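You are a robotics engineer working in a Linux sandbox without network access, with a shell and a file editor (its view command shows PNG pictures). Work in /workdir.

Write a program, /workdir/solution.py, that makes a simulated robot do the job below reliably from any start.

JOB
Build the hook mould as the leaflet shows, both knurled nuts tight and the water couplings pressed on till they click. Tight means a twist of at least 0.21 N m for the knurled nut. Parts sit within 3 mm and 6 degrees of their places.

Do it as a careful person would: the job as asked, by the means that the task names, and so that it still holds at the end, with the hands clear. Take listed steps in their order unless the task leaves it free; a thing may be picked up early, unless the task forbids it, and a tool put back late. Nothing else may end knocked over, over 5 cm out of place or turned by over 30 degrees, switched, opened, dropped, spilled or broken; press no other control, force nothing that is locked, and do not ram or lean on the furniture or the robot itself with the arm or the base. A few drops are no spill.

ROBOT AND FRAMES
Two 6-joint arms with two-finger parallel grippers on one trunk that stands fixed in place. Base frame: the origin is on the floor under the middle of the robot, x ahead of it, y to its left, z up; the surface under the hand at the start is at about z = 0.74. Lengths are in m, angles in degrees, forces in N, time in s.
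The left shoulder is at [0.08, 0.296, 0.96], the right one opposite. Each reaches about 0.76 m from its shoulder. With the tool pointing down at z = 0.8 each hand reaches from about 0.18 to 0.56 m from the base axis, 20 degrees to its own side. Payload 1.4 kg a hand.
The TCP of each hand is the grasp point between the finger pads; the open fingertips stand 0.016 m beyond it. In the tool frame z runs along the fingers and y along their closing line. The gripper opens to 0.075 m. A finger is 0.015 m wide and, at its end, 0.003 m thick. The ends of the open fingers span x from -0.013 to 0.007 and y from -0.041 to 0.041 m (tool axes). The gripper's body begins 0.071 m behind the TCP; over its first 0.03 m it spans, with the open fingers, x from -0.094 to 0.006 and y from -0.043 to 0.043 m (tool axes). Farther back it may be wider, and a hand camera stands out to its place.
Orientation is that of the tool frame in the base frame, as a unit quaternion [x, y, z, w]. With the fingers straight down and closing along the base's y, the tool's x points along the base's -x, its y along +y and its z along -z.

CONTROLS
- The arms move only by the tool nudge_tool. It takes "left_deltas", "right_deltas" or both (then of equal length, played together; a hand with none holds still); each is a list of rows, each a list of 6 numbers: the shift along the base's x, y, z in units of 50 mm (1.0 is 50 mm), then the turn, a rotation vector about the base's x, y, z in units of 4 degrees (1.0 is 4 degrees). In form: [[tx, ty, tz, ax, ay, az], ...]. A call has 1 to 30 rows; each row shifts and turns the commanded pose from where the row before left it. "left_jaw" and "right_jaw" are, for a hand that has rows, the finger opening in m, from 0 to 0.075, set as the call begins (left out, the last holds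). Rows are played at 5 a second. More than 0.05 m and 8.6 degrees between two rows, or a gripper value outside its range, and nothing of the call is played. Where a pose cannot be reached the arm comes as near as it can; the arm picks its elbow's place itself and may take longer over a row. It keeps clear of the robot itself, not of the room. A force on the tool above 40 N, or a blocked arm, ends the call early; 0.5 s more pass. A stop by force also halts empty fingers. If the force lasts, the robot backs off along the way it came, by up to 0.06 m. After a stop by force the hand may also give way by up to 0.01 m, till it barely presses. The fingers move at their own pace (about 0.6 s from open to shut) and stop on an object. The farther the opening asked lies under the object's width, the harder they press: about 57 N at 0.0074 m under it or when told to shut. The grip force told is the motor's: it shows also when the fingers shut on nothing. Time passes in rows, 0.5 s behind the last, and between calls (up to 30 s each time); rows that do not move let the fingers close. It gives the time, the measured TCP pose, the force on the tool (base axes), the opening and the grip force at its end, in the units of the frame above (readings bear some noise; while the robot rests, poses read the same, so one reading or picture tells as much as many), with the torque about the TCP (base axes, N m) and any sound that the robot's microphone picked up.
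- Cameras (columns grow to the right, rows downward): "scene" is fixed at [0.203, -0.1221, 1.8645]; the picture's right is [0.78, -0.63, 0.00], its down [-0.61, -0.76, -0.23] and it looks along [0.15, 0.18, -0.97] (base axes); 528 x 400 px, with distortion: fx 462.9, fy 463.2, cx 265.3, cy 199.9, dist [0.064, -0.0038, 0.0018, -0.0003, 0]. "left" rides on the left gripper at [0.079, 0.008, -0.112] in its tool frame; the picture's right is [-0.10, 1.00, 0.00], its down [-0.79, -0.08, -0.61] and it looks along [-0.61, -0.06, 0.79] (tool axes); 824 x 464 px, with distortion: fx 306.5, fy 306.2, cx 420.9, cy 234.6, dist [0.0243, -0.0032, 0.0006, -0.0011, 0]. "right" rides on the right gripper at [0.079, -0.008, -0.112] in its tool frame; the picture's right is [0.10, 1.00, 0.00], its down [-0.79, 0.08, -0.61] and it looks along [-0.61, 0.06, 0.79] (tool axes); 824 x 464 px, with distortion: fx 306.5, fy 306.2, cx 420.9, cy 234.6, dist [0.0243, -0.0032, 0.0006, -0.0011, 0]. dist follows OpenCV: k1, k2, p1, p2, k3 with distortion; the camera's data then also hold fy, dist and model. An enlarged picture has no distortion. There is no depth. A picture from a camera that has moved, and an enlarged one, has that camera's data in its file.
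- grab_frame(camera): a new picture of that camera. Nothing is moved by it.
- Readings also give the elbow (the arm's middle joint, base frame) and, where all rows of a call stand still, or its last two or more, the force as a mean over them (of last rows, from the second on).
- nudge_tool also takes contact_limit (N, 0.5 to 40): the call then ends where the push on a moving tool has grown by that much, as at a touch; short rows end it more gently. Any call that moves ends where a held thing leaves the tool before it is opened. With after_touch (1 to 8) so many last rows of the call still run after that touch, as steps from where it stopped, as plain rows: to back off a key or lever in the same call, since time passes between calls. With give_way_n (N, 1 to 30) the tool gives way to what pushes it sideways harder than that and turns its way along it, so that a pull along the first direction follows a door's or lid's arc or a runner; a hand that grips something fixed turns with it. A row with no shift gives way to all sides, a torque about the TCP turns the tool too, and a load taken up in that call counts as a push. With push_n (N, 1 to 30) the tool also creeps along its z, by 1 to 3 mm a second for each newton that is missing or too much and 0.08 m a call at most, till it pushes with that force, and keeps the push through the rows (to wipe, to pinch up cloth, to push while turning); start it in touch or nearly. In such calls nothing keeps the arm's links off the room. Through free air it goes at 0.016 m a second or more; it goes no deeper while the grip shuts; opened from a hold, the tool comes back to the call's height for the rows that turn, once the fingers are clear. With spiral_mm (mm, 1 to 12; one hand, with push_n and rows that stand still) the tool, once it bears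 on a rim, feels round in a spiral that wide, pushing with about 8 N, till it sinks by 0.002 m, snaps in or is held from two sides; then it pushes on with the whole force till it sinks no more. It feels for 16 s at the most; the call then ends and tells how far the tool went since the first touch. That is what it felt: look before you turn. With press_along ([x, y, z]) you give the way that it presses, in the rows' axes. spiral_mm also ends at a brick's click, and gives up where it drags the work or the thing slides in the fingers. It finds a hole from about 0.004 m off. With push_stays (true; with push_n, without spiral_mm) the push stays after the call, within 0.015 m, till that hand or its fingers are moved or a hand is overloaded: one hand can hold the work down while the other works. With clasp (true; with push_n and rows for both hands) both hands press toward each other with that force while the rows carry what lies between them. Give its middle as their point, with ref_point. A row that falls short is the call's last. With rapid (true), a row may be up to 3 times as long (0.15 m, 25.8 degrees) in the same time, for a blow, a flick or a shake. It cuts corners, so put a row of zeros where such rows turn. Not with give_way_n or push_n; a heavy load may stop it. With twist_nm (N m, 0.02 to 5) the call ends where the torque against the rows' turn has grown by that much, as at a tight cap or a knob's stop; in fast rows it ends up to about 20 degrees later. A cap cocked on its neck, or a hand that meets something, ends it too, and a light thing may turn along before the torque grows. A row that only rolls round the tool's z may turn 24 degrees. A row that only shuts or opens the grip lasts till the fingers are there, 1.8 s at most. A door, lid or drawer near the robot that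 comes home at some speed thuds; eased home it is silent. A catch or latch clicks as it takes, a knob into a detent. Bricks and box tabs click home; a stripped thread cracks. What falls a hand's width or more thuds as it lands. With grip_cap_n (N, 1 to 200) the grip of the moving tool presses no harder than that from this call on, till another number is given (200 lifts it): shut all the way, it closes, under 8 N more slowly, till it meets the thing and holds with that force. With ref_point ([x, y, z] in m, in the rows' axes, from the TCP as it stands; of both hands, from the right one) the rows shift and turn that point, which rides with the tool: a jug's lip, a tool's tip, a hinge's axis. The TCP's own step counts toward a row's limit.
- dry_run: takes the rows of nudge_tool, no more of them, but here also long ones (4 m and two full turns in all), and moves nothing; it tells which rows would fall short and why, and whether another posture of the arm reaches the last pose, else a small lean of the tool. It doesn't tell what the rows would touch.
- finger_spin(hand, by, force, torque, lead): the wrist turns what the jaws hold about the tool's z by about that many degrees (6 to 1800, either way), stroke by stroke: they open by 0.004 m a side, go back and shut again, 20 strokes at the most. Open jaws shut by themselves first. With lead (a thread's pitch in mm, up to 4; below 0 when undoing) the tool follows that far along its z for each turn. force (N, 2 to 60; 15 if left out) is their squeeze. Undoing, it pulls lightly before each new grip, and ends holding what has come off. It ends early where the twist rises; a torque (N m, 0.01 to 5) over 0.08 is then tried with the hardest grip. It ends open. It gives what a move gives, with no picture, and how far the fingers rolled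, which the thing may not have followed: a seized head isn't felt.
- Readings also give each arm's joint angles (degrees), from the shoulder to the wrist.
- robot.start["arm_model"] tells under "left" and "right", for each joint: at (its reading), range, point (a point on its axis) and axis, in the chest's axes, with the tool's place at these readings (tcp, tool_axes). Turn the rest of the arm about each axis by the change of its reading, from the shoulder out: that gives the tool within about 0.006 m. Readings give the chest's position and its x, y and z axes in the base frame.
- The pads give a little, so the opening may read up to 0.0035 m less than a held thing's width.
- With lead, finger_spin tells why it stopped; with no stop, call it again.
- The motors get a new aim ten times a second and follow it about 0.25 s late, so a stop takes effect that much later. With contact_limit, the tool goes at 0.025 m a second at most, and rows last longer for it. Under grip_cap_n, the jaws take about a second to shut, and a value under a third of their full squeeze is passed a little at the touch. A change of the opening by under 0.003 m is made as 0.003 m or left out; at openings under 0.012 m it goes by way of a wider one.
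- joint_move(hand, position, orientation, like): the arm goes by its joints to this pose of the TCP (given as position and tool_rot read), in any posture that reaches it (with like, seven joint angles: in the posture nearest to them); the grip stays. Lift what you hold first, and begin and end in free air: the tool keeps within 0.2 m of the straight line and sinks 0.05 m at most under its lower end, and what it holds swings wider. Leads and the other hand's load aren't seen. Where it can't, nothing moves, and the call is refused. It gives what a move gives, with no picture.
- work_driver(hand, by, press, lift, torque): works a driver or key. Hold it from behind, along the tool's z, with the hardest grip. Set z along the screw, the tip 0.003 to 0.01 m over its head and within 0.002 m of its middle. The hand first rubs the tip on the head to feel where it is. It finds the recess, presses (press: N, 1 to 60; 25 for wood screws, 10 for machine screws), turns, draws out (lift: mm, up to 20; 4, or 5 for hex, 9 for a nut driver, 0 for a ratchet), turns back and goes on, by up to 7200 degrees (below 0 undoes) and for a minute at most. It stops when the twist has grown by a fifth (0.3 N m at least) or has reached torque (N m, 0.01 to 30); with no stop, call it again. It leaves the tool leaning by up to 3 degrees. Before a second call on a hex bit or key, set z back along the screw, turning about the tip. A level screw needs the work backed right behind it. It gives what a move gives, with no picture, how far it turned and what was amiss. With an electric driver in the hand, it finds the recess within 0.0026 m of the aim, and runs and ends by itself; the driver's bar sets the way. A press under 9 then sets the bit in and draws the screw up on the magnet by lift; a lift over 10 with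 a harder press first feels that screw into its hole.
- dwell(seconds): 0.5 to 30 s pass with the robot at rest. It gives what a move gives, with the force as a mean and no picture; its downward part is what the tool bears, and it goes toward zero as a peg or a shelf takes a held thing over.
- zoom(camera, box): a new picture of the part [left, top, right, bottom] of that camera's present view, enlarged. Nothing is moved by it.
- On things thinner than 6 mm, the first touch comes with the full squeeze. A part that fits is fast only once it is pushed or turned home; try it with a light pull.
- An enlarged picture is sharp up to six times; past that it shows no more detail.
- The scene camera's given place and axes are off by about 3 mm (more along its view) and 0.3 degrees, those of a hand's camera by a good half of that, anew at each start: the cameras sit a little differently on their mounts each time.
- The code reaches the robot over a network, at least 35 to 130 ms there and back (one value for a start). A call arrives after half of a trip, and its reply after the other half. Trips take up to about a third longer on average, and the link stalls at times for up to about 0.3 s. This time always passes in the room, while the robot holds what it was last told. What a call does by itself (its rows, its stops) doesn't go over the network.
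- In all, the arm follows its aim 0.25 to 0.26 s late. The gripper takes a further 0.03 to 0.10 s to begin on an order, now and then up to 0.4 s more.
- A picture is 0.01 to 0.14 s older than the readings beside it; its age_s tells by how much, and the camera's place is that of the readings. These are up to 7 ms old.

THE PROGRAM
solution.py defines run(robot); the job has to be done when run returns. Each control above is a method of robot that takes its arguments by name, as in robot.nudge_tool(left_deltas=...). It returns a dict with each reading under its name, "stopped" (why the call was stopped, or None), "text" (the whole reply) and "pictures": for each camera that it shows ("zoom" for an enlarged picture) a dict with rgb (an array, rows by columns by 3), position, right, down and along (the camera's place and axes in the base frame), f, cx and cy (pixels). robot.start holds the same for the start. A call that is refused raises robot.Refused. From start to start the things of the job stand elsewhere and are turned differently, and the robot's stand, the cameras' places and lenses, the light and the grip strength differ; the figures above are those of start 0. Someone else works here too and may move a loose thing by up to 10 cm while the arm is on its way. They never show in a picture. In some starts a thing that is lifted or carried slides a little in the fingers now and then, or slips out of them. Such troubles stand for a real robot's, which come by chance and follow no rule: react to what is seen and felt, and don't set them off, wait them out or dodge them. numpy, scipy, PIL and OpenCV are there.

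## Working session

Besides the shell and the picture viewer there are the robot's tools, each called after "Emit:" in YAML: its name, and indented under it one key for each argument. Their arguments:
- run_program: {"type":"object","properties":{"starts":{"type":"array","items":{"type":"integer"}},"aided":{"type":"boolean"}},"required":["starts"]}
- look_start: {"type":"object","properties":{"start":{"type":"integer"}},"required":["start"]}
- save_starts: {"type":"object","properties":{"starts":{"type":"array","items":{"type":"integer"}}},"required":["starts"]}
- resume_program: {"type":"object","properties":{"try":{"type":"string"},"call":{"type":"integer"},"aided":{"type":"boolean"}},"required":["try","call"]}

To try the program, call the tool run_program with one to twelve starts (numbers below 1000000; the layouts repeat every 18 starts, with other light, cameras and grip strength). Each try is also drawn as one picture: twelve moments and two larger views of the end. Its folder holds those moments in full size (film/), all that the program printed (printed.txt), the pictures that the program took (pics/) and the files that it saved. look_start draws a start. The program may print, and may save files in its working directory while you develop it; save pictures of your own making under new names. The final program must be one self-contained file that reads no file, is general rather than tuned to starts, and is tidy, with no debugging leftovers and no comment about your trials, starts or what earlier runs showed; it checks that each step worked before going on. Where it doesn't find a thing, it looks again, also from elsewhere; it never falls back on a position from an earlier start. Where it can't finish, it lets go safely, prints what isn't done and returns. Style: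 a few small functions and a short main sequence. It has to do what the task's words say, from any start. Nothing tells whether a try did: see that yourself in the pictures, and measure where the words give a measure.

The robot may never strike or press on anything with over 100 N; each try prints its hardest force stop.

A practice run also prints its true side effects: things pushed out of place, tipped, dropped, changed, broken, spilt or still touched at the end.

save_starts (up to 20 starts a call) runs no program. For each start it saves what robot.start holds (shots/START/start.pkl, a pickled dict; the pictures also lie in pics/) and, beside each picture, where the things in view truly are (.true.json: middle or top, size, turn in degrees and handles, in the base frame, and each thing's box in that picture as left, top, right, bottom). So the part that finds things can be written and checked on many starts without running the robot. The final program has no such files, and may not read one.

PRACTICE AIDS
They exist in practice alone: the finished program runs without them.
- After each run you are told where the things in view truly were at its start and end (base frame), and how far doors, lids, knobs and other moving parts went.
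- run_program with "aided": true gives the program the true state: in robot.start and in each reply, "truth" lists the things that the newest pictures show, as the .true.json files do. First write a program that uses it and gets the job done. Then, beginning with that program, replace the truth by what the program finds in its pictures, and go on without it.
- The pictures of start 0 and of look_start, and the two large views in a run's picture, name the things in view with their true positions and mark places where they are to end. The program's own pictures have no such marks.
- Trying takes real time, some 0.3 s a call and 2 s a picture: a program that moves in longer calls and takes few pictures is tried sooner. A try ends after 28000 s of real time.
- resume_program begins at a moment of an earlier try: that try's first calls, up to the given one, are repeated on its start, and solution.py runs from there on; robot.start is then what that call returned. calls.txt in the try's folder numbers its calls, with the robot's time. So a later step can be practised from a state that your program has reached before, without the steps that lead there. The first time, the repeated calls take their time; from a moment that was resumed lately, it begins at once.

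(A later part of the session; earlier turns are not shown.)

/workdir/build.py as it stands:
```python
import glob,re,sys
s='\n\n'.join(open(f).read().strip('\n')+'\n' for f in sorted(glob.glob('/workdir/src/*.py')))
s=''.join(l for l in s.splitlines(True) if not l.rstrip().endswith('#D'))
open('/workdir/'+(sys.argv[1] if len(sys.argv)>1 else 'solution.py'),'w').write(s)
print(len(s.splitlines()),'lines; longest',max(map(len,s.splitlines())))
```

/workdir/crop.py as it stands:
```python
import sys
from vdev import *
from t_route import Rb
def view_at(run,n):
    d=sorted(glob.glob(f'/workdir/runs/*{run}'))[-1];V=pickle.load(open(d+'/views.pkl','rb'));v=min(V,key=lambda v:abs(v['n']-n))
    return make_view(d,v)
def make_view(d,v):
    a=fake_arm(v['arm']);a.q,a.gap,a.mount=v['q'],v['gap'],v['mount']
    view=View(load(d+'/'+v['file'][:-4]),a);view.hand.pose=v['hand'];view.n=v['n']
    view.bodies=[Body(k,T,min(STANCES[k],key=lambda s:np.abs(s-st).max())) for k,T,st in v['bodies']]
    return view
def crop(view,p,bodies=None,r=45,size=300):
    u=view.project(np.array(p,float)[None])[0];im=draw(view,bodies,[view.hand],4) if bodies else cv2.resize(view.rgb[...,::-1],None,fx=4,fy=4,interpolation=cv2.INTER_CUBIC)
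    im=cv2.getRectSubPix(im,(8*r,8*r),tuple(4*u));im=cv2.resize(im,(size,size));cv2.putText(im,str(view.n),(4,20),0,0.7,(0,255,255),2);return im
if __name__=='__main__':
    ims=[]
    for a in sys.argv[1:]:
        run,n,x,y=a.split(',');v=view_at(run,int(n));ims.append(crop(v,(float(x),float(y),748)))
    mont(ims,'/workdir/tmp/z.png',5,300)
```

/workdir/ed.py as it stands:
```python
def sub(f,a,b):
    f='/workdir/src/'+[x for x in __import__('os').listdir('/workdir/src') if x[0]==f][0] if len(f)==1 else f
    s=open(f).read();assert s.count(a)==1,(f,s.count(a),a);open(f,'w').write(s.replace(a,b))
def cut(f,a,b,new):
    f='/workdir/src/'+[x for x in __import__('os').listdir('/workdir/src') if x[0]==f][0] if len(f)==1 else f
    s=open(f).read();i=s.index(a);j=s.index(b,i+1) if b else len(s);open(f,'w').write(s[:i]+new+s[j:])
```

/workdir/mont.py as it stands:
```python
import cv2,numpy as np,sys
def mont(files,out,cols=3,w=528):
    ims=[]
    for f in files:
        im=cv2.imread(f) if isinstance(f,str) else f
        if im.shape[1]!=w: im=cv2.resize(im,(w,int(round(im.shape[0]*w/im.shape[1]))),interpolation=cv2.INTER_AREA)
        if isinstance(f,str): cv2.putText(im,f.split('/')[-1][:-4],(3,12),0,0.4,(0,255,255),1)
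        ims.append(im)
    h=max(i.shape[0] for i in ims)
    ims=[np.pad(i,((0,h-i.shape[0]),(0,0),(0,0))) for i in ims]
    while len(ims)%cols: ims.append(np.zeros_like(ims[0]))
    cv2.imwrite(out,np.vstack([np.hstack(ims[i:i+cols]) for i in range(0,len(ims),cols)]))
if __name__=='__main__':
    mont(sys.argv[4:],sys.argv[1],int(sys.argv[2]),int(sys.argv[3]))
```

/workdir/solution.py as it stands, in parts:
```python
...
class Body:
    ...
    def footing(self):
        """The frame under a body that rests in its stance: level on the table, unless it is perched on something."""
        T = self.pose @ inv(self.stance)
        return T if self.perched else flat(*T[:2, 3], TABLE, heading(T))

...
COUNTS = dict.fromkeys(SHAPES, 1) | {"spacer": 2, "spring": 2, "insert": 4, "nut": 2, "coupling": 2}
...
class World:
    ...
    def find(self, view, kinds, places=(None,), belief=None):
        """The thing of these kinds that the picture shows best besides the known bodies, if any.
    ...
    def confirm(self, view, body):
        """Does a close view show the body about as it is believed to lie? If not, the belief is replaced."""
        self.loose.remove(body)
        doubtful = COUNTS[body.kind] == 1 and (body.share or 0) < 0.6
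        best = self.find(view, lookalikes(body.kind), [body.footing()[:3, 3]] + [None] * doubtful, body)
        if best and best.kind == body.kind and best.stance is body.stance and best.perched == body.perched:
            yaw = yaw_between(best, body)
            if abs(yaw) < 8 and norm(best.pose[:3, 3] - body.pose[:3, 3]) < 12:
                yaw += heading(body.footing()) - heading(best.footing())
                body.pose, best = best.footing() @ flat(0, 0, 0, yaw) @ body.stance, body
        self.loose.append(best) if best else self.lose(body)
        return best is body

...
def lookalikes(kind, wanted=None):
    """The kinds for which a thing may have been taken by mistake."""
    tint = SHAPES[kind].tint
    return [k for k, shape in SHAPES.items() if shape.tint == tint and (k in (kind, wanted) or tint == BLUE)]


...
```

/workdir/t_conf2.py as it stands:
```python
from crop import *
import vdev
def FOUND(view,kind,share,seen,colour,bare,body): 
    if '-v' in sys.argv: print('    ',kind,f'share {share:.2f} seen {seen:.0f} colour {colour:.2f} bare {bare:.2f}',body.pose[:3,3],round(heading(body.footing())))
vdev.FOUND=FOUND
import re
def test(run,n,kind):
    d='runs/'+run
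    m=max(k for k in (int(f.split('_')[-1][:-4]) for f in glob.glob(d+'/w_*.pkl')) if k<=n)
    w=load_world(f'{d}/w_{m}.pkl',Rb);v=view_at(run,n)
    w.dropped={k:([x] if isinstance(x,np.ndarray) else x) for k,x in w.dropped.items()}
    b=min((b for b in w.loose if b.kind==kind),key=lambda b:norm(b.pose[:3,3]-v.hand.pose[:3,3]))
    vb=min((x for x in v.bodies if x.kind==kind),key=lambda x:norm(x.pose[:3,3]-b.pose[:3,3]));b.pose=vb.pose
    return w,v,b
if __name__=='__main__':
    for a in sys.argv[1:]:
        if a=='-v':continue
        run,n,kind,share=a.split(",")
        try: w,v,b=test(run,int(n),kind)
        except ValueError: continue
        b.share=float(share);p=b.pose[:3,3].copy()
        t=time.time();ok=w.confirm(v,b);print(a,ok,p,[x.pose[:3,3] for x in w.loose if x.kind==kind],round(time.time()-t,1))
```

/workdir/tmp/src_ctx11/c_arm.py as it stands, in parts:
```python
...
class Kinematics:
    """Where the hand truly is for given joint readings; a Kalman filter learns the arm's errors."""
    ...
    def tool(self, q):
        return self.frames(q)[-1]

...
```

```bash
cd /workdir && cat > tmp/e8.py <<'E'
import sys;sys.path.insert(0,'/workdir')
from ed import *
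sub('f','''        doubtful = COUNTS[body.kind] == 1 and (body.share or 0) < 0.6
        best = self.find(view, lookalikes(body.kind), [body.footing()[:3, 3]] + [None] * doubtful, body)''','''        place, doubtful = body.footing()[:3, 3], COUNTS[body.kind] == 1 and (body.share or 0) < 0.6
        best = self.find(view, lookalikes(body.kind), [place, None] if doubtful else [place], body)''')
E
python tmp/e8.py; sed -i 's/b.share=float(share)/b.share=np.float64(share)/' t_conf2.py; python t_conf2.py "051_start310,543,cover plate,0.46" "051_start310,514,cover plate,0.8"; python build.py; cp solution.py tmp/solution_v2.py
```

```text
051_start310,543,cover plate,0.46 False [ 348.3 -158.2  740. ] [array([ 347.5, -228.4,  740. ])] 0.2
051_start310,514,cover plate,0.8 True [ 643.8 -225.4  740. ] [array([ 643.9, -231.1,  740. ])] 0.1
1855 lines; longest 120
```

Emit:
run_program:
  starts: [343]

```text
start 343: the program ran to its end; ended at 1952 s after 1267 calls; force stops 0; side effects: none; picture: runs/054_start343/film.png
truly, at the start (base frame, m): mould base middle [0.439, -0.015, 0.789], turned -95.0 degrees; spacer block middle [0.401, 0.449, 0.755], turned -134.0 degrees; return spring middle [0.412, 0.286, 0.75], turned -44.0 degrees; spacer block middle [0.439, -0.194, 0.755], turned 106.0 degrees; return spring middle [0.677, -0.195, 0.75], turned 56.0 degrees; ejector plate middle [0.55, 0.011, 0.767], turned 92.0 degrees; pocket plate middle [0.633, 0.108, 0.748], turned 92.0 degrees; cavity insert middle [0.72, 0.298, 0.748], turned 53.0 degrees; cavity insert middle [0.547, 0.162, 0.748], turned 167.0 degrees; cavity insert middle [0.325, 0.07, 0.748], turned -134.0 degrees; cavity insert middle [0.403, -0.33, 0.748], turned -70.0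 degrees; runner bar middle [0.662, -0.092, 0.748], turned -29.0 degrees; cover plate middle [0.569, -0.217, 0.751], turned -88.0 degrees; sprue bush middle [0.287, -0.17, 0.755], turned 112.0 degrees; locating ring middle [0.322, -0.352, 0.745], turned 91.0 degrees; knurled nut middle [0.655, 0.338, 0.747], turned -168.0 degrees
truly, at the end (base frame, m): mould base middle [0.439, -0.015, 0.789], turned -95.0 degrees; spacer block middle [0.448, 0.09, 0.771], turned -95.0 degrees; return spring middle [0.443, 0.033, 0.776], turned -179.0 degrees; spacer block middle [0.43, -0.121, 0.771], turned 86.0 degrees; return spring middle [0.435, -0.064, 0.776], turned -151.0 degrees; ejector plate middle [0.439, -0.015, 0.783], turned 85.0 degrees; pocket plate middle [0.439, -0.015, 0.794], turned 85.0 degrees; cavity insert middle [0.434, -0.084, 0.804], turned -95.0 degrees; cavity insert middle [0.445, 0.054, 0.804], turned 85.0 degrees; cavity insert middle [0.441, 0.014, 0.804], turned 85.0 degrees; cavity insert middle [0.437, -0.044, 0.804], turned -94.0 degrees; runner bar middle [0.439, -0.015, 0.804], turned 85.0 degrees; cover plate middle [0.44, -0.015, 0.823], turned -95.0 degrees; sprue bush middle [0.44, -0.015, 0.827], turned 55.0 degrees; locating ring middle [0.439, -0.015, 0.829], turned 113.0 degrees; knurled nut middle [0.448, 0.09, 0.831], turned 170.0 degrees
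the ejector plate is not where it was
the insert is not where it was
the runner bar is not where it was
the cover plate is not where it was
the coupling is not where it was
The mould is built.
```

```bash
cd /workdir && cmp solution.py tmp/solution_v2.py && echo same; ls runs | tail -3; cat runs/054_start343/printed.txt; grep -c . runs/054_start343/calls.txt; ls runs/054_start343 runs/054_start343/film
```

```text
same
053_start338
053_start340
054_start343
the ejector plate is not where it was
the insert is not where it was
the runner bar is not where it was
the cover plate is not where it was
the coupling is not where it was
The mould is built.
1267
runs/054_start343:
calls.txt
film
film.png
pics
printed.txt
solution.py

runs/054_start343/film:
00_0s.png
01_63s.png
02_117s.png
03_190s.png
04_302s.png
05_479s.png
06_670s.png
07_875s.png
08_1081s.png
09_1337s.png
10_1646s.png
11_1952s.png
```

View /workdir/runs/054_start343/film.png

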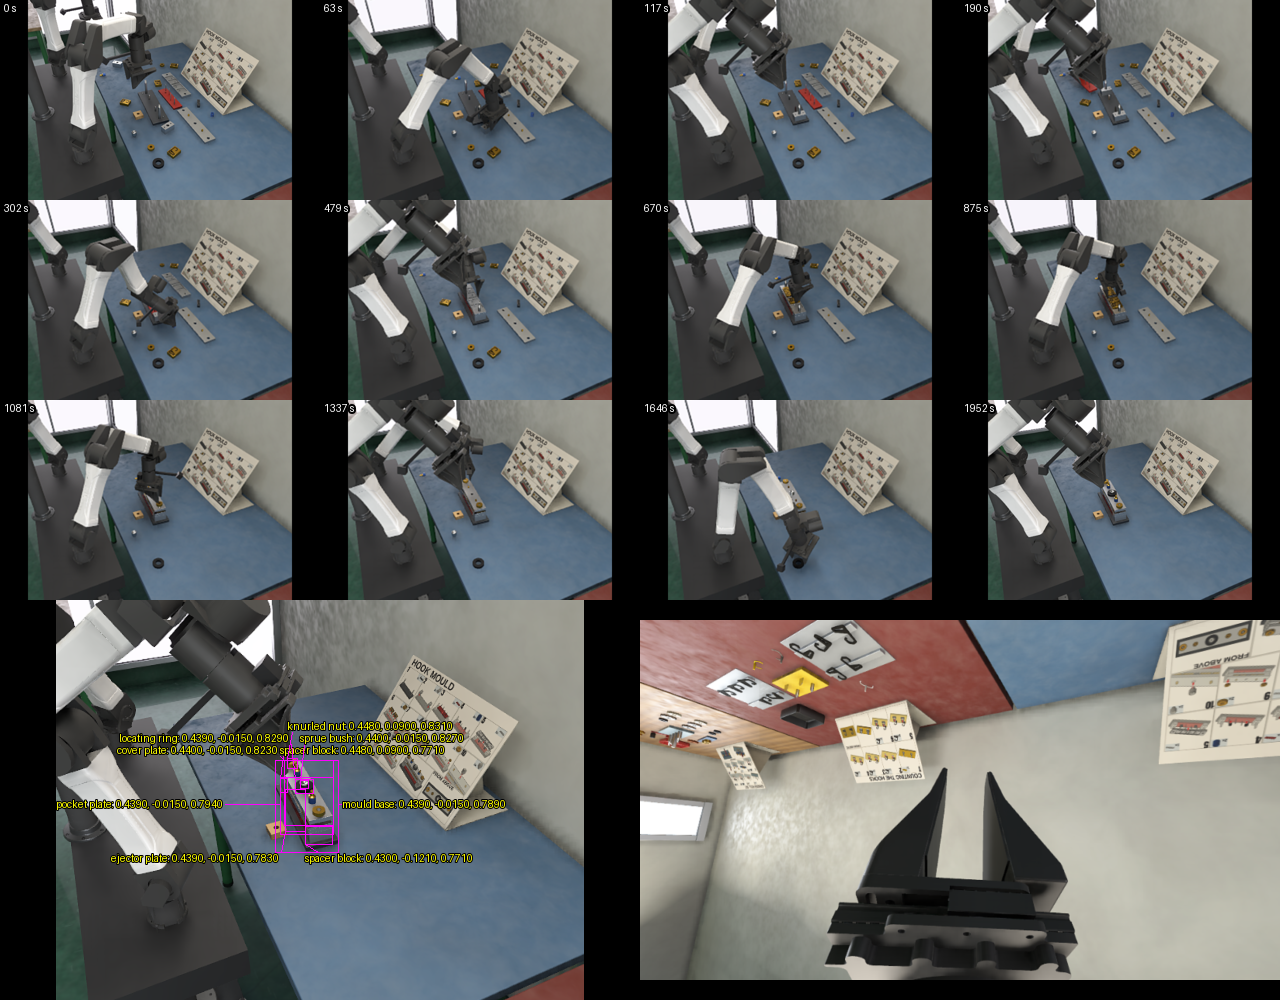

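```bash
cd /workdir && tail -8 runs/054_start343/calls.txt; ls runs/054_start343/pics | tail -4; python - <<'E'
import cv2,numpy as np,glob
ims=[cv2.imread(f) for f in ['runs/054_start343/film/11_1952s.png',sorted(glob.glob('runs/049_start300/film/*'))[-1],sorted(glob.glob('runs/051_start306/film/*'))[-1]]]
print([i.shape for i in ims]);cv2.imwrite('tmp/z.png',np.hstack(ims))
E
python - <<'E'
import sys;sys.path.insert(0,'/workdir')
from vdev import *
for s in (1,-1):
    k=Kinematics(s);T=k.tool(np.array([30*s,-20,75,85,0,0.0]));print(T.round(2))
E
```

```text
1260 1940.0 s nudge_tool
1261 1941.1 s nudge_tool
1262 1941.9 s nudge_tool
1263 1943.5 s nudge_tool
1264 1944.9 s nudge_tool
1265 1945.0 s grab_frame
1266 1947.2 s nudge_tool
1267 1952.2 s nudge_tool
976_right.json
976_right.png
995_right.json
995_right.png
[(400, 640, 3), (400, 640, 3), (400, 640, 3)]
[[  -0.66   -0.5     0.56  247.68]
 [  -0.38    0.87    0.32  408.36]
 [  -0.64    0.     -0.77 1185.36]
 [   0.      0.      0.      1.  ]]
[[  -0.66    0.5     0.56  247.68]
 [   0.38    0.87   -0.32 -408.36]
 [  -0.64    0.     -0.77 1185.36]
 [   0.      0.      0.      1.  ]]
```

View /workdir/tmp/z.png

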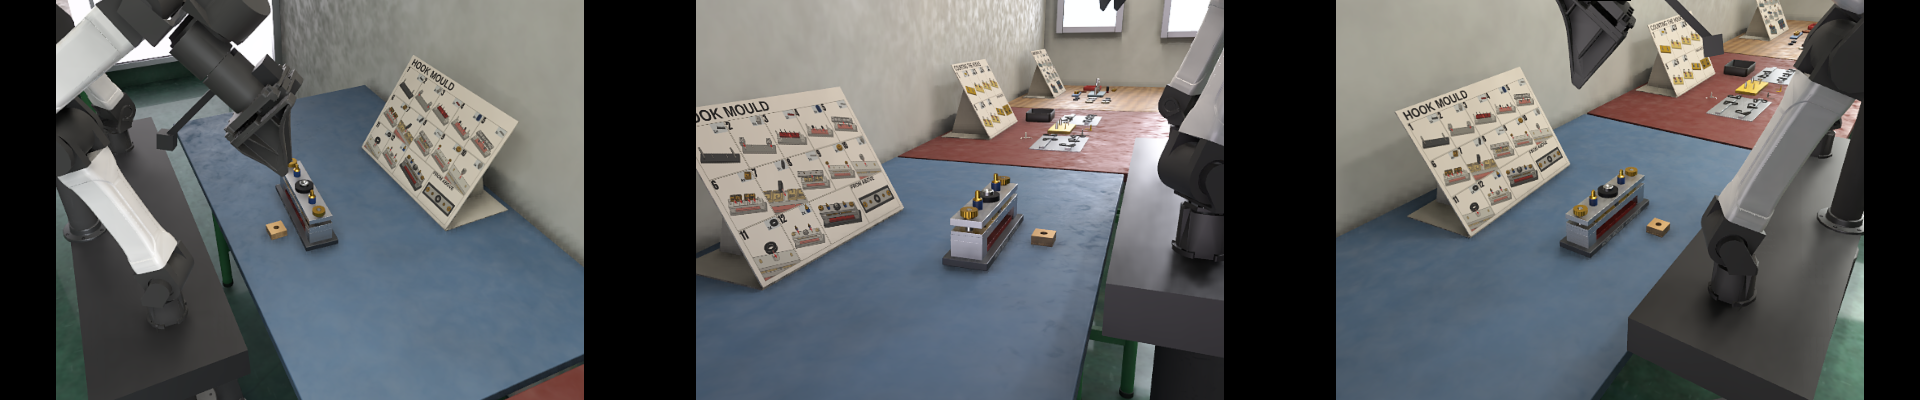

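Emit:
run_program:
  starts: [344,345,346,347,348,349,350,351,352,353]

```text
start 344: the program ran to its end; ended at 1997 s after 1242 calls; force stops 0; side effects: none; picture: runs/055_start344/film.png
truly, at the start (base frame, m): mould base middle [0.494, -0.086, 0.789], turned -92.0 degrees; spacer block middle [0.441, 0.172, 0.755], turned 136.0 degrees; return spring middle [0.38, 0.16, 0.75], turned 101.0 degrees; spacer block middle [0.481, -0.282, 0.755], turned -169.0 degrees; return spring middle [0.268, -0.12, 0.75], turned 162.0 degrees; ejector plate middle [0.611, -0.041, 0.767], turned -70.0 degrees; pocket plate middle [0.544, 0.192, 0.748], turned -94.0 degrees; cavity insert middle [0.349, 0.215, 0.748], turned 140.0 degrees; cavity insert middle [0.393, 0.023, 0.748], turned 107.0 degrees; cavity insert middle [0.393, -0.387, 0.748], turned -82.0 degrees; cavity insert middle [0.321, -0.387, 0.748], turned 16.0 degrees; runner bar middle [0.413, -0.294, 0.748], turned 110.0 degrees; cover plate middle [0.611, -0.372, 0.751], turned 177.0 degrees; sprue bush middle [0.323, 0.135, 0.755], turned -86.0 degrees; locating ring middle [0.605, -0.482, 0.745], turned -89.0 degrees; knurled nut middle [0.6, 0.385, 0.747], turned 159.0 degrees
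truly, at the end (base frame, m): mould base middle [0.494, -0.086, 0.789], turned -92.0 degrees; spacer block middle [0.496, 0.02, 0.771], turned 88.0 degrees; spacer block middle [0.491, -0.192, 0.771], turned -91.0 degrees; ejector plate middle [0.494, -0.087, 0.783], turned -92.0 degrees; pocket plate middle [0.494, -0.087, 0.794], turned -92.0 degrees; cavity insert middle [0.496, -0.018, 0.804], turned 88.0 degrees; cavity insert middle [0.495, -0.057, 0.804], turned 88.0 degrees; cover plate middle [0.494, -0.086, 0.823], turned -92.0 degrees; sprue bush middle [0.494, -0.086, 0.827], turned -164.0 degrees; locating ring middle [0.494, -0.087, 0.829], turned -21.0 degrees; knurled nut middle [0.497, 0.02, 0.831], turned 32.0 degrees; water coupling middle [0.492, -0.144, 0.84], turned 88.0 degrees; knurled nut middle [0.49, -0.192, 0.831], turned -26.0 degrees; water coupling middle [0.496, -0.028, 0.84], turned 44.0 degrees
stopped in row 6 (right hand): the held thing left the tool; the commanded pose is now the measured one
the coupling is not where it was
The mould is built.

start 345: the program ran to its end; ended at 2073 s after 1196 calls; force stops 1, the hardest at 40 N; side effects: none; picture: runs/055_start345/film.png
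truly, at the start (base frame, m): mould base middle [0.346, -0.063, 0.789], turned -93.0 degrees; spacer block middle [0.378, 0.405, 0.755], turned -50.0 degrees; return spring middle [0.226, -0.025, 0.75], turned -40.0 degrees; spacer block middle [0.316, -0.241, 0.755], turned -109.0 degrees; return spring middle [0.198, -0.141, 0.75], turned -174.0 degrees; ejector plate middle [0.484, -0.079, 0.767], turned -86.0 degrees; pocket plate middle [0.461, 0.182, 0.748], turned -90.0 degrees; cavity insert middle [0.219, 0.074, 0.748], turned 150.0 degrees; cavity insert middle [0.335, 0.155, 0.748], turned 140.0 degrees; cavity insert middle [0.198, -0.204, 0.748], turned 162.0 degrees; cavity insert middle [0.355, -0.415, 0.748], turned -79.0 degrees; runner bar middle [0.39, 0.145, 0.748], turned -170.0 degrees; cover plate middle [0.496, -0.317, 0.751], turned -99.0 degrees; sprue bush middle [0.548, -0.083, 0.755], turned 26.0 degrees; locating ring middle [0.394, -0.334, 0.745], turned -133.0 degrees; knurled nut middle [0.554, 0.189, 0.747], turned 167.0 degrees
truly, at the end (base frame, m): mould base middle [0.346, -0.063, 0.789], turned -93.0 degrees; spacer block middle [0.353, 0.043, 0.771], turned -94.0 degrees; return spring middle [0.344, -0.112, 0.776], turned -11.0 degrees; spacer block middle [0.341, -0.169, 0.771], turned -93.0 degrees; return spring middle [0.349, -0.013, 0.776], turned -45.0 degrees; ejector plate middle [0.347, -0.063, 0.783], turned -93.0 degrees; pocket plate middle [0.346, -0.063, 0.794], turned -93.0 degrees; cavity insert middle [0.342, -0.132, 0.804], turned -94.0 degrees; cavity insert middle [0.348, -0.034, 0.804], turned 87.0 degrees; cavity insert middle [0.345, -0.092, 0.804], turned -93.0 degrees; cavity insert middle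 [0.351, 0.006, 0.804], turned 86.0 degrees; runner bar middle [0.347, -0.063, 0.804], turned 86.0 degrees; cover plate middle [0.347, -0.063, 0.823], turned -93.0 degrees; sprue bush middle [0.347, -0.063, 0.827], turned -36.0 degrees; locating ring middle [0.347, -0.062, 0.829], turned -74.0 degrees; knurled nut middle [0.353, 0.043, 0.831], turned -65.0 degrees
stopped in row 1 (left hand): the force on the tool passed its limit at 40 N (the readings are from after the stop); the commanded pose is now the measured one
stopped in row 2 (left hand): the held thing left the tool; the commanded pose is now the measured one
the insert is not where it was
the runner bar is not where it was
The mould is built.

start 346: the program ran to its end; ended at 2034 s after 1304 calls; force stops 0; side effects: none; picture: runs/055_start346/film.png
truly, at the start (base frame, m): mould base middle [0.504, 0.11, 0.789], turned -91.0 degrees; spacer block middle [0.614, 0.18, 0.755], turned -12.0 degrees; return spring middle [0.427, 0.17, 0.75], turned -106.0 degrees; spacer block middle [0.56, -0.09, 0.755], turned -44.0 degrees; return spring middle [0.461, -0.057, 0.75], turned 102.0 degrees; ejector plate middle [0.646, 0.031, 0.767], turned 96.0 degrees; pocket plate middle [0.617, 0.498, 0.748], turned -175.0 degrees; cavity insert middle [0.361, 0.228, 0.748], turned 119.0 degrees; cavity insert middle [0.349, 0.439, 0.748], turned 90.0 degrees; cavity insert middle [0.389, -0.017, 0.748], turned -154.0 degrees; cavity insert middle [0.373, 0.158, 0.748], turned 2.0 degrees; runner bar middle [0.463, 0.364, 0.748], turned -55.0 degrees; cover plate middle [0.632, -0.218, 0.751], turned 163.0 degrees; sprue bush middle [0.438, -0.228, 0.755], turned -176.0 degrees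; locating ring middle [0.447, -0.168, 0.745], turned -31.0 degrees; knurled nut middle [0.321, 0.058, 0.747], turned -88.0 degrees
truly, at the end (base frame, m): mould base middle [0.504, 0.109, 0.789], turned -91.0 degrees; spacer block middle [0.506, 0.216, 0.771], turned -91.0 degrees; spacer block middle [0.501, 0.003, 0.771], turned -91.0 degrees; ejector plate middle [0.504, 0.109, 0.783], turned 88.0 degrees; pocket plate middle [0.504, 0.109, 0.794], turned 88.0 degrees; cavity insert middle [0.502, 0.04, 0.804], turned -91.0 degrees; cavity insert middle [0.503, 0.08, 0.804], turned -92.0 degrees; cavity insert middle [0.505, 0.138, 0.804], turned 88.0 degrees; runner bar middle [0.504, 0.109, 0.804], turned -92.0 degrees; cover plate middle [0.503, 0.109, 0.823], turned -91.0 degrees; sprue bush middle [0.504, 0.109, 0.828], turned -107.0 degrees; locating ring middle [0.504, 0.11, 0.829], turned -22.0 degrees; knurled nut middle [0.506, 0.215, 0.831], turned -96.0 degrees; water coupling middle [0.505, 0.167, 0.84], turned 104.0 degrees; knurled nut middle [0.501, 0.003, 0.831], turned 8.0 degrees; water coupling middle [0.502, 0.051, 0.84], turned 84.0 degrees
the spacer is not where it was
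the runner bar is not where it was
stopped in row 2 (right hand): the held thing left the tool; the commanded pose is now the measured one
stopped in row 1 (right hand): the held thing left the tool; the commanded pose is now the measured one
The mould is built.

start 347: the program ran to its end; ended at 1990 s after 1230 calls; force stops 0; side effects: none; picture: runs/055_start347/film.png
truly, at the start (base frame, m): mould base middle [0.344, 0.041, 0.789], turned -82.0 degrees; spacer block middle [0.21, 0.303, 0.755], turned 100.0 degrees; return spring middle [0.226, 0.238, 0.75], turned -128.0 degrees; spacer block middle [0.474, -0.043, 0.755], turned -65.0 degrees; return spring middle [0.245, -0.397, 0.75], turned 147.0 degrees; ejector plate middle [0.481, 0.097, 0.767], turned -94.0 degrees; pocket plate middle [0.378, 0.475, 0.748], turned -93.0 degrees; cavity insert middle [0.235, 0.421, 0.748], turned 7.0 degrees; cavity insert middle [0.452, 0.253, 0.748], turned 92.0 degrees; cavity insert middle [0.195, -0.092, 0.748], turned -119.0 degrees; cavity insert middle [0.341, -0.247, 0.748], turned -103.0 degrees; runner bar middle [0.342, 0.242, 0.748], turned -151.0 degrees; cover plate middle [0.512, -0.303, 0.751], turned -123.0 degrees; sprue bush middle [0.413, -0.138, 0.755], turned 96.0 degrees; locating ring middle [0.222, -0.242, 0.745], turned 65.0 degrees; knurled nut middle [0.498, 0.331, 0.747], turned 36.0 degrees
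truly, at the end (base frame, m): mould base middle [0.344, 0.041, 0.789], turned -82.0 degrees; spacer block middle [0.329, 0.146, 0.771], turned 97.0 degrees; spacer block middle [0.357, -0.064, 0.771], turned -82.0 degrees; ejector plate middle [0.343, 0.04, 0.783], turned -82.0 degrees; pocket plate middle [0.343, 0.04, 0.794], turned 98.0 degrees; cover plate middle [0.343, 0.041, 0.823], turned -83.0 degrees; sprue bush middle [0.344, 0.041, 0.827], turned -173.0 degrees; locating ring middle [0.344, 0.041, 0.829], turned -59.0 degrees; knurled nut middle [0.33, 0.146, 0.831], turned 169.0 degrees; water coupling middle [0.351, -0.017, 0.84], turned -65.0 degrees; knurled nut middle [0.358, -0.064, 0.831], turned -76.0 degrees; water coupling middle [0.336, 0.098, 0.84], turned 12.0 degrees
stopped in row 2 (left hand): the held thing left the tool; the commanded pose is now the measured one
stopped in row 2 (left hand): the held thing left the tool; the commanded pose is now the measured one
The mould is built.

start 348: the program ran to its end; ended at 1849 s after 1161 calls; force stops 0; side effects: none; picture: runs/055_start348/film.png
truly, at the start (base frame, m): mould base middle [0.475, 0.045, 0.789], turned -96.0 degrees; spacer block middle [0.344, 0.226, 0.755], turned -13.0 degrees; return spring middle [0.391, 0.177, 0.75], turned 94.0 degrees; spacer block middle [0.573, -0.144, 0.755], turned 163.0 degrees; return spring middle [0.387, -0.101, 0.75], turned -176.0 degrees; ejector plate middle [0.593, 0.008, 0.767], turned -95.0 degrees; pocket plate middle [0.606, 0.312, 0.748], turned 101.0 degrees; cavity insert middle [0.282, 0.36, 0.748], turned -115.0 degrees; cavity insert middle [0.497, 0.401, 0.748], turned -65.0 degrees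; cavity insert middle [0.33, -0.077, 0.748], turned 29.0 degrees; cavity insert middle [0.467, -0.247, 0.748], turned -34.0 degrees; runner bar middle [0.28, 0.289, 0.748], turned 10.0 degrees; cover plate middle [0.643, -0.252, 0.751], turned -16.0 degrees; sprue bush middle [0.325, -0.218, 0.755], turned -105.0 degrees; locating ring middle [0.327, -0.312, 0.745], turned -91.0 degrees; knurled nut middle [0.483, 0.289, 0.747], turned 21.0 degrees
truly, at the end (base frame, m): mould base middle [0.475, 0.045, 0.789], turned -96.0 degrees; spacer block middle [0.464, -0.06, 0.771], turned -99.0 degrees; ejector plate middle [0.475, 0.046, 0.783], turned -96.0 degrees; pocket plate middle [0.475, 0.046, 0.794], turned -96.0 degrees; cavity insert middle [0.471, 0.017, 0.804], turned -96.0 degrees; cavity insert middle [0.478, 0.075, 0.804], turned 83.0 degrees; cavity insert middle [0.467, -0.023, 0.804], turned -96.0 degrees; runner bar middle [0.475, 0.045, 0.804], turned -96.0 degrees; cover plate middle [0.475, 0.046, 0.823], turned 84.0 degrees; sprue bush middle [0.474, 0.045, 0.827], turned 176.0 degrees; locating ring middle [0.475, 0.045, 0.829], turned -110.0 degrees; knurled nut middle [0.487, 0.151, 0.831], turned 32.0 degrees; water coupling middle [0.468, -0.012, 0.841], turned 143.0 degrees; knurled nut middle [0.463, -0.06, 0.831], turned 68.0 degrees; water coupling middle [0.481, 0.103, 0.84], turned 91.0 degrees
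the coupling is not where it was
The mould is built.

start 349: the program ran to its end; ended at 1822 s after 1137 calls; force stops 0; side effects: none; picture: runs/055_start349/film.png
truly, at the start (base frame, m): mould base middle [0.447, 0.007, 0.789], turned -97.0 degrees; spacer block middle [0.298, 0.403, 0.755], turned 41.0 degrees; return spring middle [0.617, 0.189, 0.75], turned -67.0 degrees; spacer block middle [0.449, -0.183, 0.755], turned -154.0 degrees; return spring middle [0.337, -0.296, 0.75], turned -68.0 degrees; ejector plate middle [0.519, 0.257, 0.767], turned 87.0 degrees; pocket plate middle [0.467, 0.499, 0.748], turned -171.0 degrees; cavity insert middle [0.376, 0.236, 0.748], turned -39.0 degrees; cavity insert middle [0.352, 0.08, 0.748], turned 91.0 degrees; cavity insert middle [0.293, -0.088, 0.748], turned -114.0 degrees; cavity insert middle [0.546, 0.062, 0.748], turned 5.0 degrees; runner bar middle [0.636, -0.095, 0.748], turned -99.0 degrees; cover plate middle [0.613, -0.252, 0.751], turned -82.0 degrees; sprue bush middle [0.291, -0.234, 0.755], turned 30.0 degrees; locating ring middle [0.365, -0.428, 0.745], turned 50.0 degrees; knurled nut middle [0.632, 0.413, 0.747], turned 31.0 degrees
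truly, at the end (base frame, m): mould base middle [0.447, 0.008, 0.789], turned -97.0 degrees; spacer block middle [0.459, 0.113, 0.771], turned 83.0 degrees; spacer block middle [0.435, -0.098, 0.771], turned -97.0 degrees; ejector plate middle [0.447, 0.008, 0.783], turned 83.0 degrees; pocket plate middle [0.446, 0.008, 0.794], turned 83.0 degrees; cavity insert middle [0.443, -0.02, 0.804], turned -97.0 degrees; cavity insert middle [0.438, -0.06, 0.804], turned -97.0 degrees; cover plate middle [0.447, 0.008, 0.823], turned 83.0 degrees; sprue bush middle [0.447, 0.008, 0.827], turned -53.0 degrees; locating ring middle [0.446, 0.009, 0.829], turned 55.0 degrees; knurled nut middle [0.459, 0.113, 0.831], turned -86.0 degrees; water coupling middle [0.454, 0.066, 0.84], turned 31.0 degrees; knurled nut middle [0.434, -0.097, 0.831], turned -46.0 degrees; water coupling middle [0.44, -0.049, 0.84], turned 101.0 degrees
the spring is not where it was
the runner bar is not where it was
the cover plate is not where it was
stopped in row 2 (right hand): the held thing left the tool; the commanded pose is now the measured one
the coupling is not where it was
The mould is built.

start 350: the program ran to its end; ended at 1863 s after 1198 calls; force stops 0; side effects: none; picture: runs/055_start350/film.png
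truly, at the start (base frame, m): mould base middle [0.429, 0.049, 0.789], turned -93.0 degrees; spacer block middle [0.313, 0.22, 0.755], turned 97.0 degrees; return spring middle [0.296, 0.121, 0.75], turned -110.0 degrees; spacer block middle [0.282, -0.392, 0.755], turned 17.0 degrees; return spring middle [0.347, -0.219, 0.75], turned 153.0 degrees; ejector plate middle [0.554, 0.055, 0.767], turned -81.0 degrees; pocket plate middle [0.539, 0.471, 0.748], turned -69.0 degrees; cavity insert middle [0.315, 0.523, 0.748], turned 78.0 degrees; cavity insert middle [0.408, 0.335, 0.748], turned -100.0 degrees; cavity insert middle [0.238, 0.06, 0.748], turned -172.0 degrees; cavity insert middle [0.384, -0.133, 0.748], turned -138.0 degrees; runner bar middle [0.259, -0.091, 0.748], turned -146.0 degrees; cover plate middle [0.51, -0.225, 0.751], turned -75.0 degrees; sprue bush middle [0.421, -0.213, 0.755], turned -82.0 degrees; locating ring middle [0.241, -0.305, 0.745], turned 71.0 degrees; knurled nut middle [0.504, 0.283, 0.747], turned 27.0 degrees
truly, at the end (base frame, m): mould base middle [0.429, 0.049, 0.789], turned -93.0 degrees; spacer block middle [0.434, 0.155, 0.771], turned 87.0 degrees; spacer block middle [0.424, -0.056, 0.771], turned 88.0 degrees; ejector plate middle [0.429, 0.049, 0.783], turned -92.0 degrees; pocket plate middle [0.429, 0.049, 0.794], turned -93.0 degrees; cavity insert middle [0.426, -0.02, 0.804], turned -93.0 degrees; cover plate middle [0.429, 0.049, 0.823], turned 87.0 degrees; sprue bush middle [0.429, 0.049, 0.827], turned -165.0 degrees; locating ring middle [0.429, 0.048, 0.829], turned -142.0 degrees; knurled nut middle [0.434, 0.155, 0.831], turned 23.0 degrees; water coupling middle [0.426, -0.009, 0.84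], turned -163.0 degrees; knurled nut middle [0.424, -0.056, 0.831], turned 67.0 degrees; water coupling middle [0.432, 0.107, 0.84], turned -132.0 degrees
the pocket plate is harder to reach than it seemed
stopped in row 5 (left hand): the held thing left the tool; the commanded pose is now the measured one
The mould is built.

start 351: the program ran to its end; ended at 1936 s after 1261 calls; force stops 0; side effects: none; picture: runs/055_start351/film.png
truly, at the start (base frame, m): mould base middle [0.442, -0.017, 0.789], turned 93.0 degrees; spacer block middle [0.327, 0.164, 0.755], turned 51.0 degrees; return spring middle [0.601, 0.009, 0.75], turned 42.0 degrees; spacer block middle [0.255, -0.355, 0.755], turned -64.0 degrees; return spring middle [0.359, -0.133, 0.75], turned 180.0 degrees; ejector plate middle [0.53, -0.01, 0.767], turned -89.0 degrees; pocket plate middle [0.594, 0.246, 0.748], turned -1.0 degrees; cavity insert middle [0.242, 0.285, 0.748], turned -167.0 degrees; cavity insert middle [0.572, 0.134, 0.748], turned 18.0 degrees; cavity insert middle [0.329, -0.277, 0.748], turned 151.0 degrees; cavity insert middle [0.588, -0.154, 0.748], turned -170.0 degrees; runner bar middle [0.304, 0.273, 0.748], turned -167.0 degrees; cover plate middle [0.513, -0.341, 0.751], turned -106.0 degrees; sprue bush middle [0.228, 0.133, 0.755], turned -2.0 degrees; locating ring middle [0.333, -0.459, 0.745], turned 173.0 degrees; knurled nut middle [0.425, 0.167, 0.747], turned -120.0 degrees
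truly, at the end (base frame, m): mould base middle [0.442, -0.016, 0.789], turned 93.0 degrees; spacer block middle [0.437, 0.089, 0.771], turned 92.0 degrees; return spring middle [0.44, 0.033, 0.776], turned 41.0 degrees; spacer block middle [0.446, -0.122, 0.771], turned 92.0 degrees; return spring middle [0.443, -0.066, 0.776], turned 173.0 degrees; ejector plate middle [0.442, -0.016, 0.783], turned -87.0 degrees; pocket plate middle [0.441, -0.016, 0.794], turned -87.0 degrees; cavity insert middle [0.438, 0.053, 0.804], turned 93.0 degrees; cavity insert middle [0.44, 0.013, 0.804], turned 93.0 degrees; cavity insert middle [0.443, -0.045, 0.804], turned -87.0 degrees; cavity insert middle [0.445, -0.085, 0.804], turned -87.0 degrees; runner bar middle [0.441, -0.016, 0.804], turned 93.0 degrees; cover plate middle [0.441, -0.016, 0.823], turned -87.0 degrees; sprue bush middle [0.441, -0.016, 0.827], turned -95.0 degrees; locating ring middle [0.441, -0.017, 0.829], turned -164.0 degrees; knurled nut middle [0.437, 0.09, 0.831], turned 104.0 degrees
the insert is no longer there
The mould is built.

start 352: the program ran to its end; ended at 2090 s after 1318 calls; force stops 0; side effects: none; picture: runs/055_start352/film.png
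truly, at the start (base frame, m): mould base middle [0.513, -0.039, 0.789], turned -87.0 degrees; spacer block middle [0.409, 0.226, 0.755], turned -177.0 degrees; return spring middle [0.428, 0.106, 0.75], turned -174.0 degrees; spacer block middle [0.621, -0.402, 0.755], turned 88.0 degrees; return spring middle [0.686, 0.0, 0.75], turned -7.0 degrees; ejector plate middle [0.626, -0.09, 0.767], turned -92.0 degrees; pocket plate middle [0.628, 0.254, 0.748], turned -106.0 degrees; cavity insert middle [0.349, 0.028, 0.748], turned 71.0 degrees; cavity insert middle [0.516, 0.15, 0.748], turned -14.0 degrees; cavity insert middle [0.383, -0.271, 0.748], turned -49.0 degrees; cavity insert middle [0.502, -0.435, 0.748], turned -109.0 degrees; runner bar middle [0.339, 0.192, 0.748], turned -13.0 degrees; cover plate middle [0.395, -0.471, 0.751], turned 88.0 degrees; sprue bush middle [0.409, 0.039, 0.755], turned -5.0 degrees; locating ring middle [0.575, -0.475, 0.745], turned -167.0 degrees; knurled nut middle [0.526, 0.381, 0.747], turned 140.0 degrees
truly, at the end (base frame, m): mould base middle [0.512, -0.038, 0.789], turned -87.0 degrees; spacer block middle [0.507, 0.068, 0.771], turned -88.0 degrees; spacer block middle [0.518, -0.144, 0.771], turned 93.0 degrees; ejector plate middle [0.513, -0.038, 0.783], turned -88.0 degrees; pocket plate middle [0.513, -0.038, 0.794], turned -87.0 degrees; cover plate middle [0.513, -0.038, 0.823], turned -87.0 degrees; sprue bush middle [0.512, -0.038, 0.827], turned 6.0 degrees; locating ring middle [0.512, -0.039, 0.829], turned -127.0 degrees; knurled nut middle [0.508, 0.068, 0.831], turned 22.0 degrees; water coupling middle [0.515, -0.096, 0.84], turned 30.0 degrees; knurled nut middle [0.517, -0.144, 0.831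], turned 82.0 degrees; water coupling middle [0.51, 0.02, 0.84], turned 84.0 degrees
the spring is harder to reach than it seemed
the fingers do not get round the spring
the fingers do not get round the spring
stopped in row 3 (right hand): the held thing left the tool; the commanded pose is now the measured one
The mould is built.

start 353: the program ran to its end; ended at 1903 s after 1180 calls; force stops 0; side effects: none; picture: runs/055_start353/film.png
truly, at the start (base frame, m): mould base middle [0.415, -0.082, 0.789], turned -93.0 degrees; spacer block middle [0.439, 0.319, 0.755], turned -14.0 degrees; return spring middle [0.271, -0.01, 0.75], turned 161.0 degrees; spacer block middle [0.669, -0.315, 0.755], turned 63.0 degrees; return spring middle [0.371, -0.335, 0.75], turned 155.0 degrees; ejector plate middle [0.547, -0.024, 0.767], turned -84.0 degrees; pocket plate middle [0.508, 0.283, 0.748], turned 89.0 degrees; cavity insert middle [0.33, 0.304, 0.748], turned 179.0 degrees; cavity insert middle [0.247, 0.081, 0.748], turned 165.0 degrees; cavity insert middle [0.299, -0.162, 0.748], turned 77.0 degrees; cavity insert middle [0.316, -0.231, 0.748], turned -124.0 degrees; runner bar middle [0.377, 0.101, 0.748], turned 8.0 degrees; cover plate middle [0.518, -0.299, 0.751], turned -95.0 degrees; sprue bush middle [0.237, 0.259, 0.755], turned -15.0 degrees; locating ring middle [0.304, -0.43, 0.745], turned 155.0 degrees; knurled nut middle [0.307, 0.133, 0.747], turned -72.0 degrees
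truly, at the end (base frame, m): mould base middle [0.415, -0.082, 0.789], turned -93.0 degrees; spacer block middle [0.421, 0.024, 0.771], turned -93.0 degrees; return spring middle [0.412, -0.13, 0.776], turned -176.0 degrees; spacer block middle [0.409, -0.188, 0.771], turned 87.0 degrees; return spring middle [0.417, -0.032, 0.776], turned 102.0 degrees; ejector plate middle [0.415, -0.082, 0.783], turned -93.0 degrees; pocket plate middle [0.415, -0.082, 0.794], turned -93.0 degrees; cavity insert middle [0.418, -0.013, 0.804], turned 87.0 degrees; cavity insert middle [0.411, -0.15, 0.804], turned -93.0 degrees; cavity insert middle [0.417, -0.053, 0.804], turned 87.0 degrees; cavity insert middle [0.414, -0.111, 0.804], turned -92.0 degrees; runner bar middle [0.415, -0.082, 0.804], turned -93.0 degrees; cover plate middle [0.415, -0.081, 0.823], turned -93.0 degrees; sprue bush middle [0.415, -0.081, 0.827], turned 36.0 degrees; locating ring middle [0.414, -0.081, 0.829], turned 163.0 degrees; knurled nut middle [0.421, 0.024, 0.831], turned 101.0 degrees
the insert is no longer there
stopped in row 3 (left hand): the held thing left the tool; the commanded pose is now the measured one
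stopped in row 2 (right hand): the held thing left the tool; the commanded pose is now the measured one
stopped in row 6 (right hand): the held thing left the tool; the commanded pose is now the measured one
stopped in row 1 (right hand): the held thing left the tool; the commanded pose is now the measured one
the coupling is not where it was
The mould is built.
```

```bash
cd /workdir; python - <<'E'
import cv2,numpy as np,glob,os
runs=['054_start343']+[f'055_start{k}' for k in range(344,354)]
ims=[]
for r in runs:
    im=cv2.imread(sorted(glob.glob(f'runs/{r}/film/*'))[-1]);cv2.putText(im,r[-3:],(60,24),0,0.8,(0,255,255),2);ims.append(im[:,56:584])
ims.append(0*ims[0])
cv2.imwrite('tmp/z.png',np.vstack([np.hstack(ims[i:i+4]) for i in (0,4,8)]))
ims=[]
for r in runs:
    f=max(glob.glob(f'runs/{r}/pics/*.png'),key=lambda f:int(os.path.basename(f).split('_')[0]))
    im=cv2.imread(f)[:400,150:700];im=im.copy();cv2.putText(im,r[-3:],(4,24),0,0.8,(0,255,255),2);ims.append(im)
ims.append(0*ims[0])
cv2.imwrite('tmp/z2.png',np.vstack([np.hstack(ims[i:i+4]) for i in (0,4,8)]))
E
```

```text
(no output)
```

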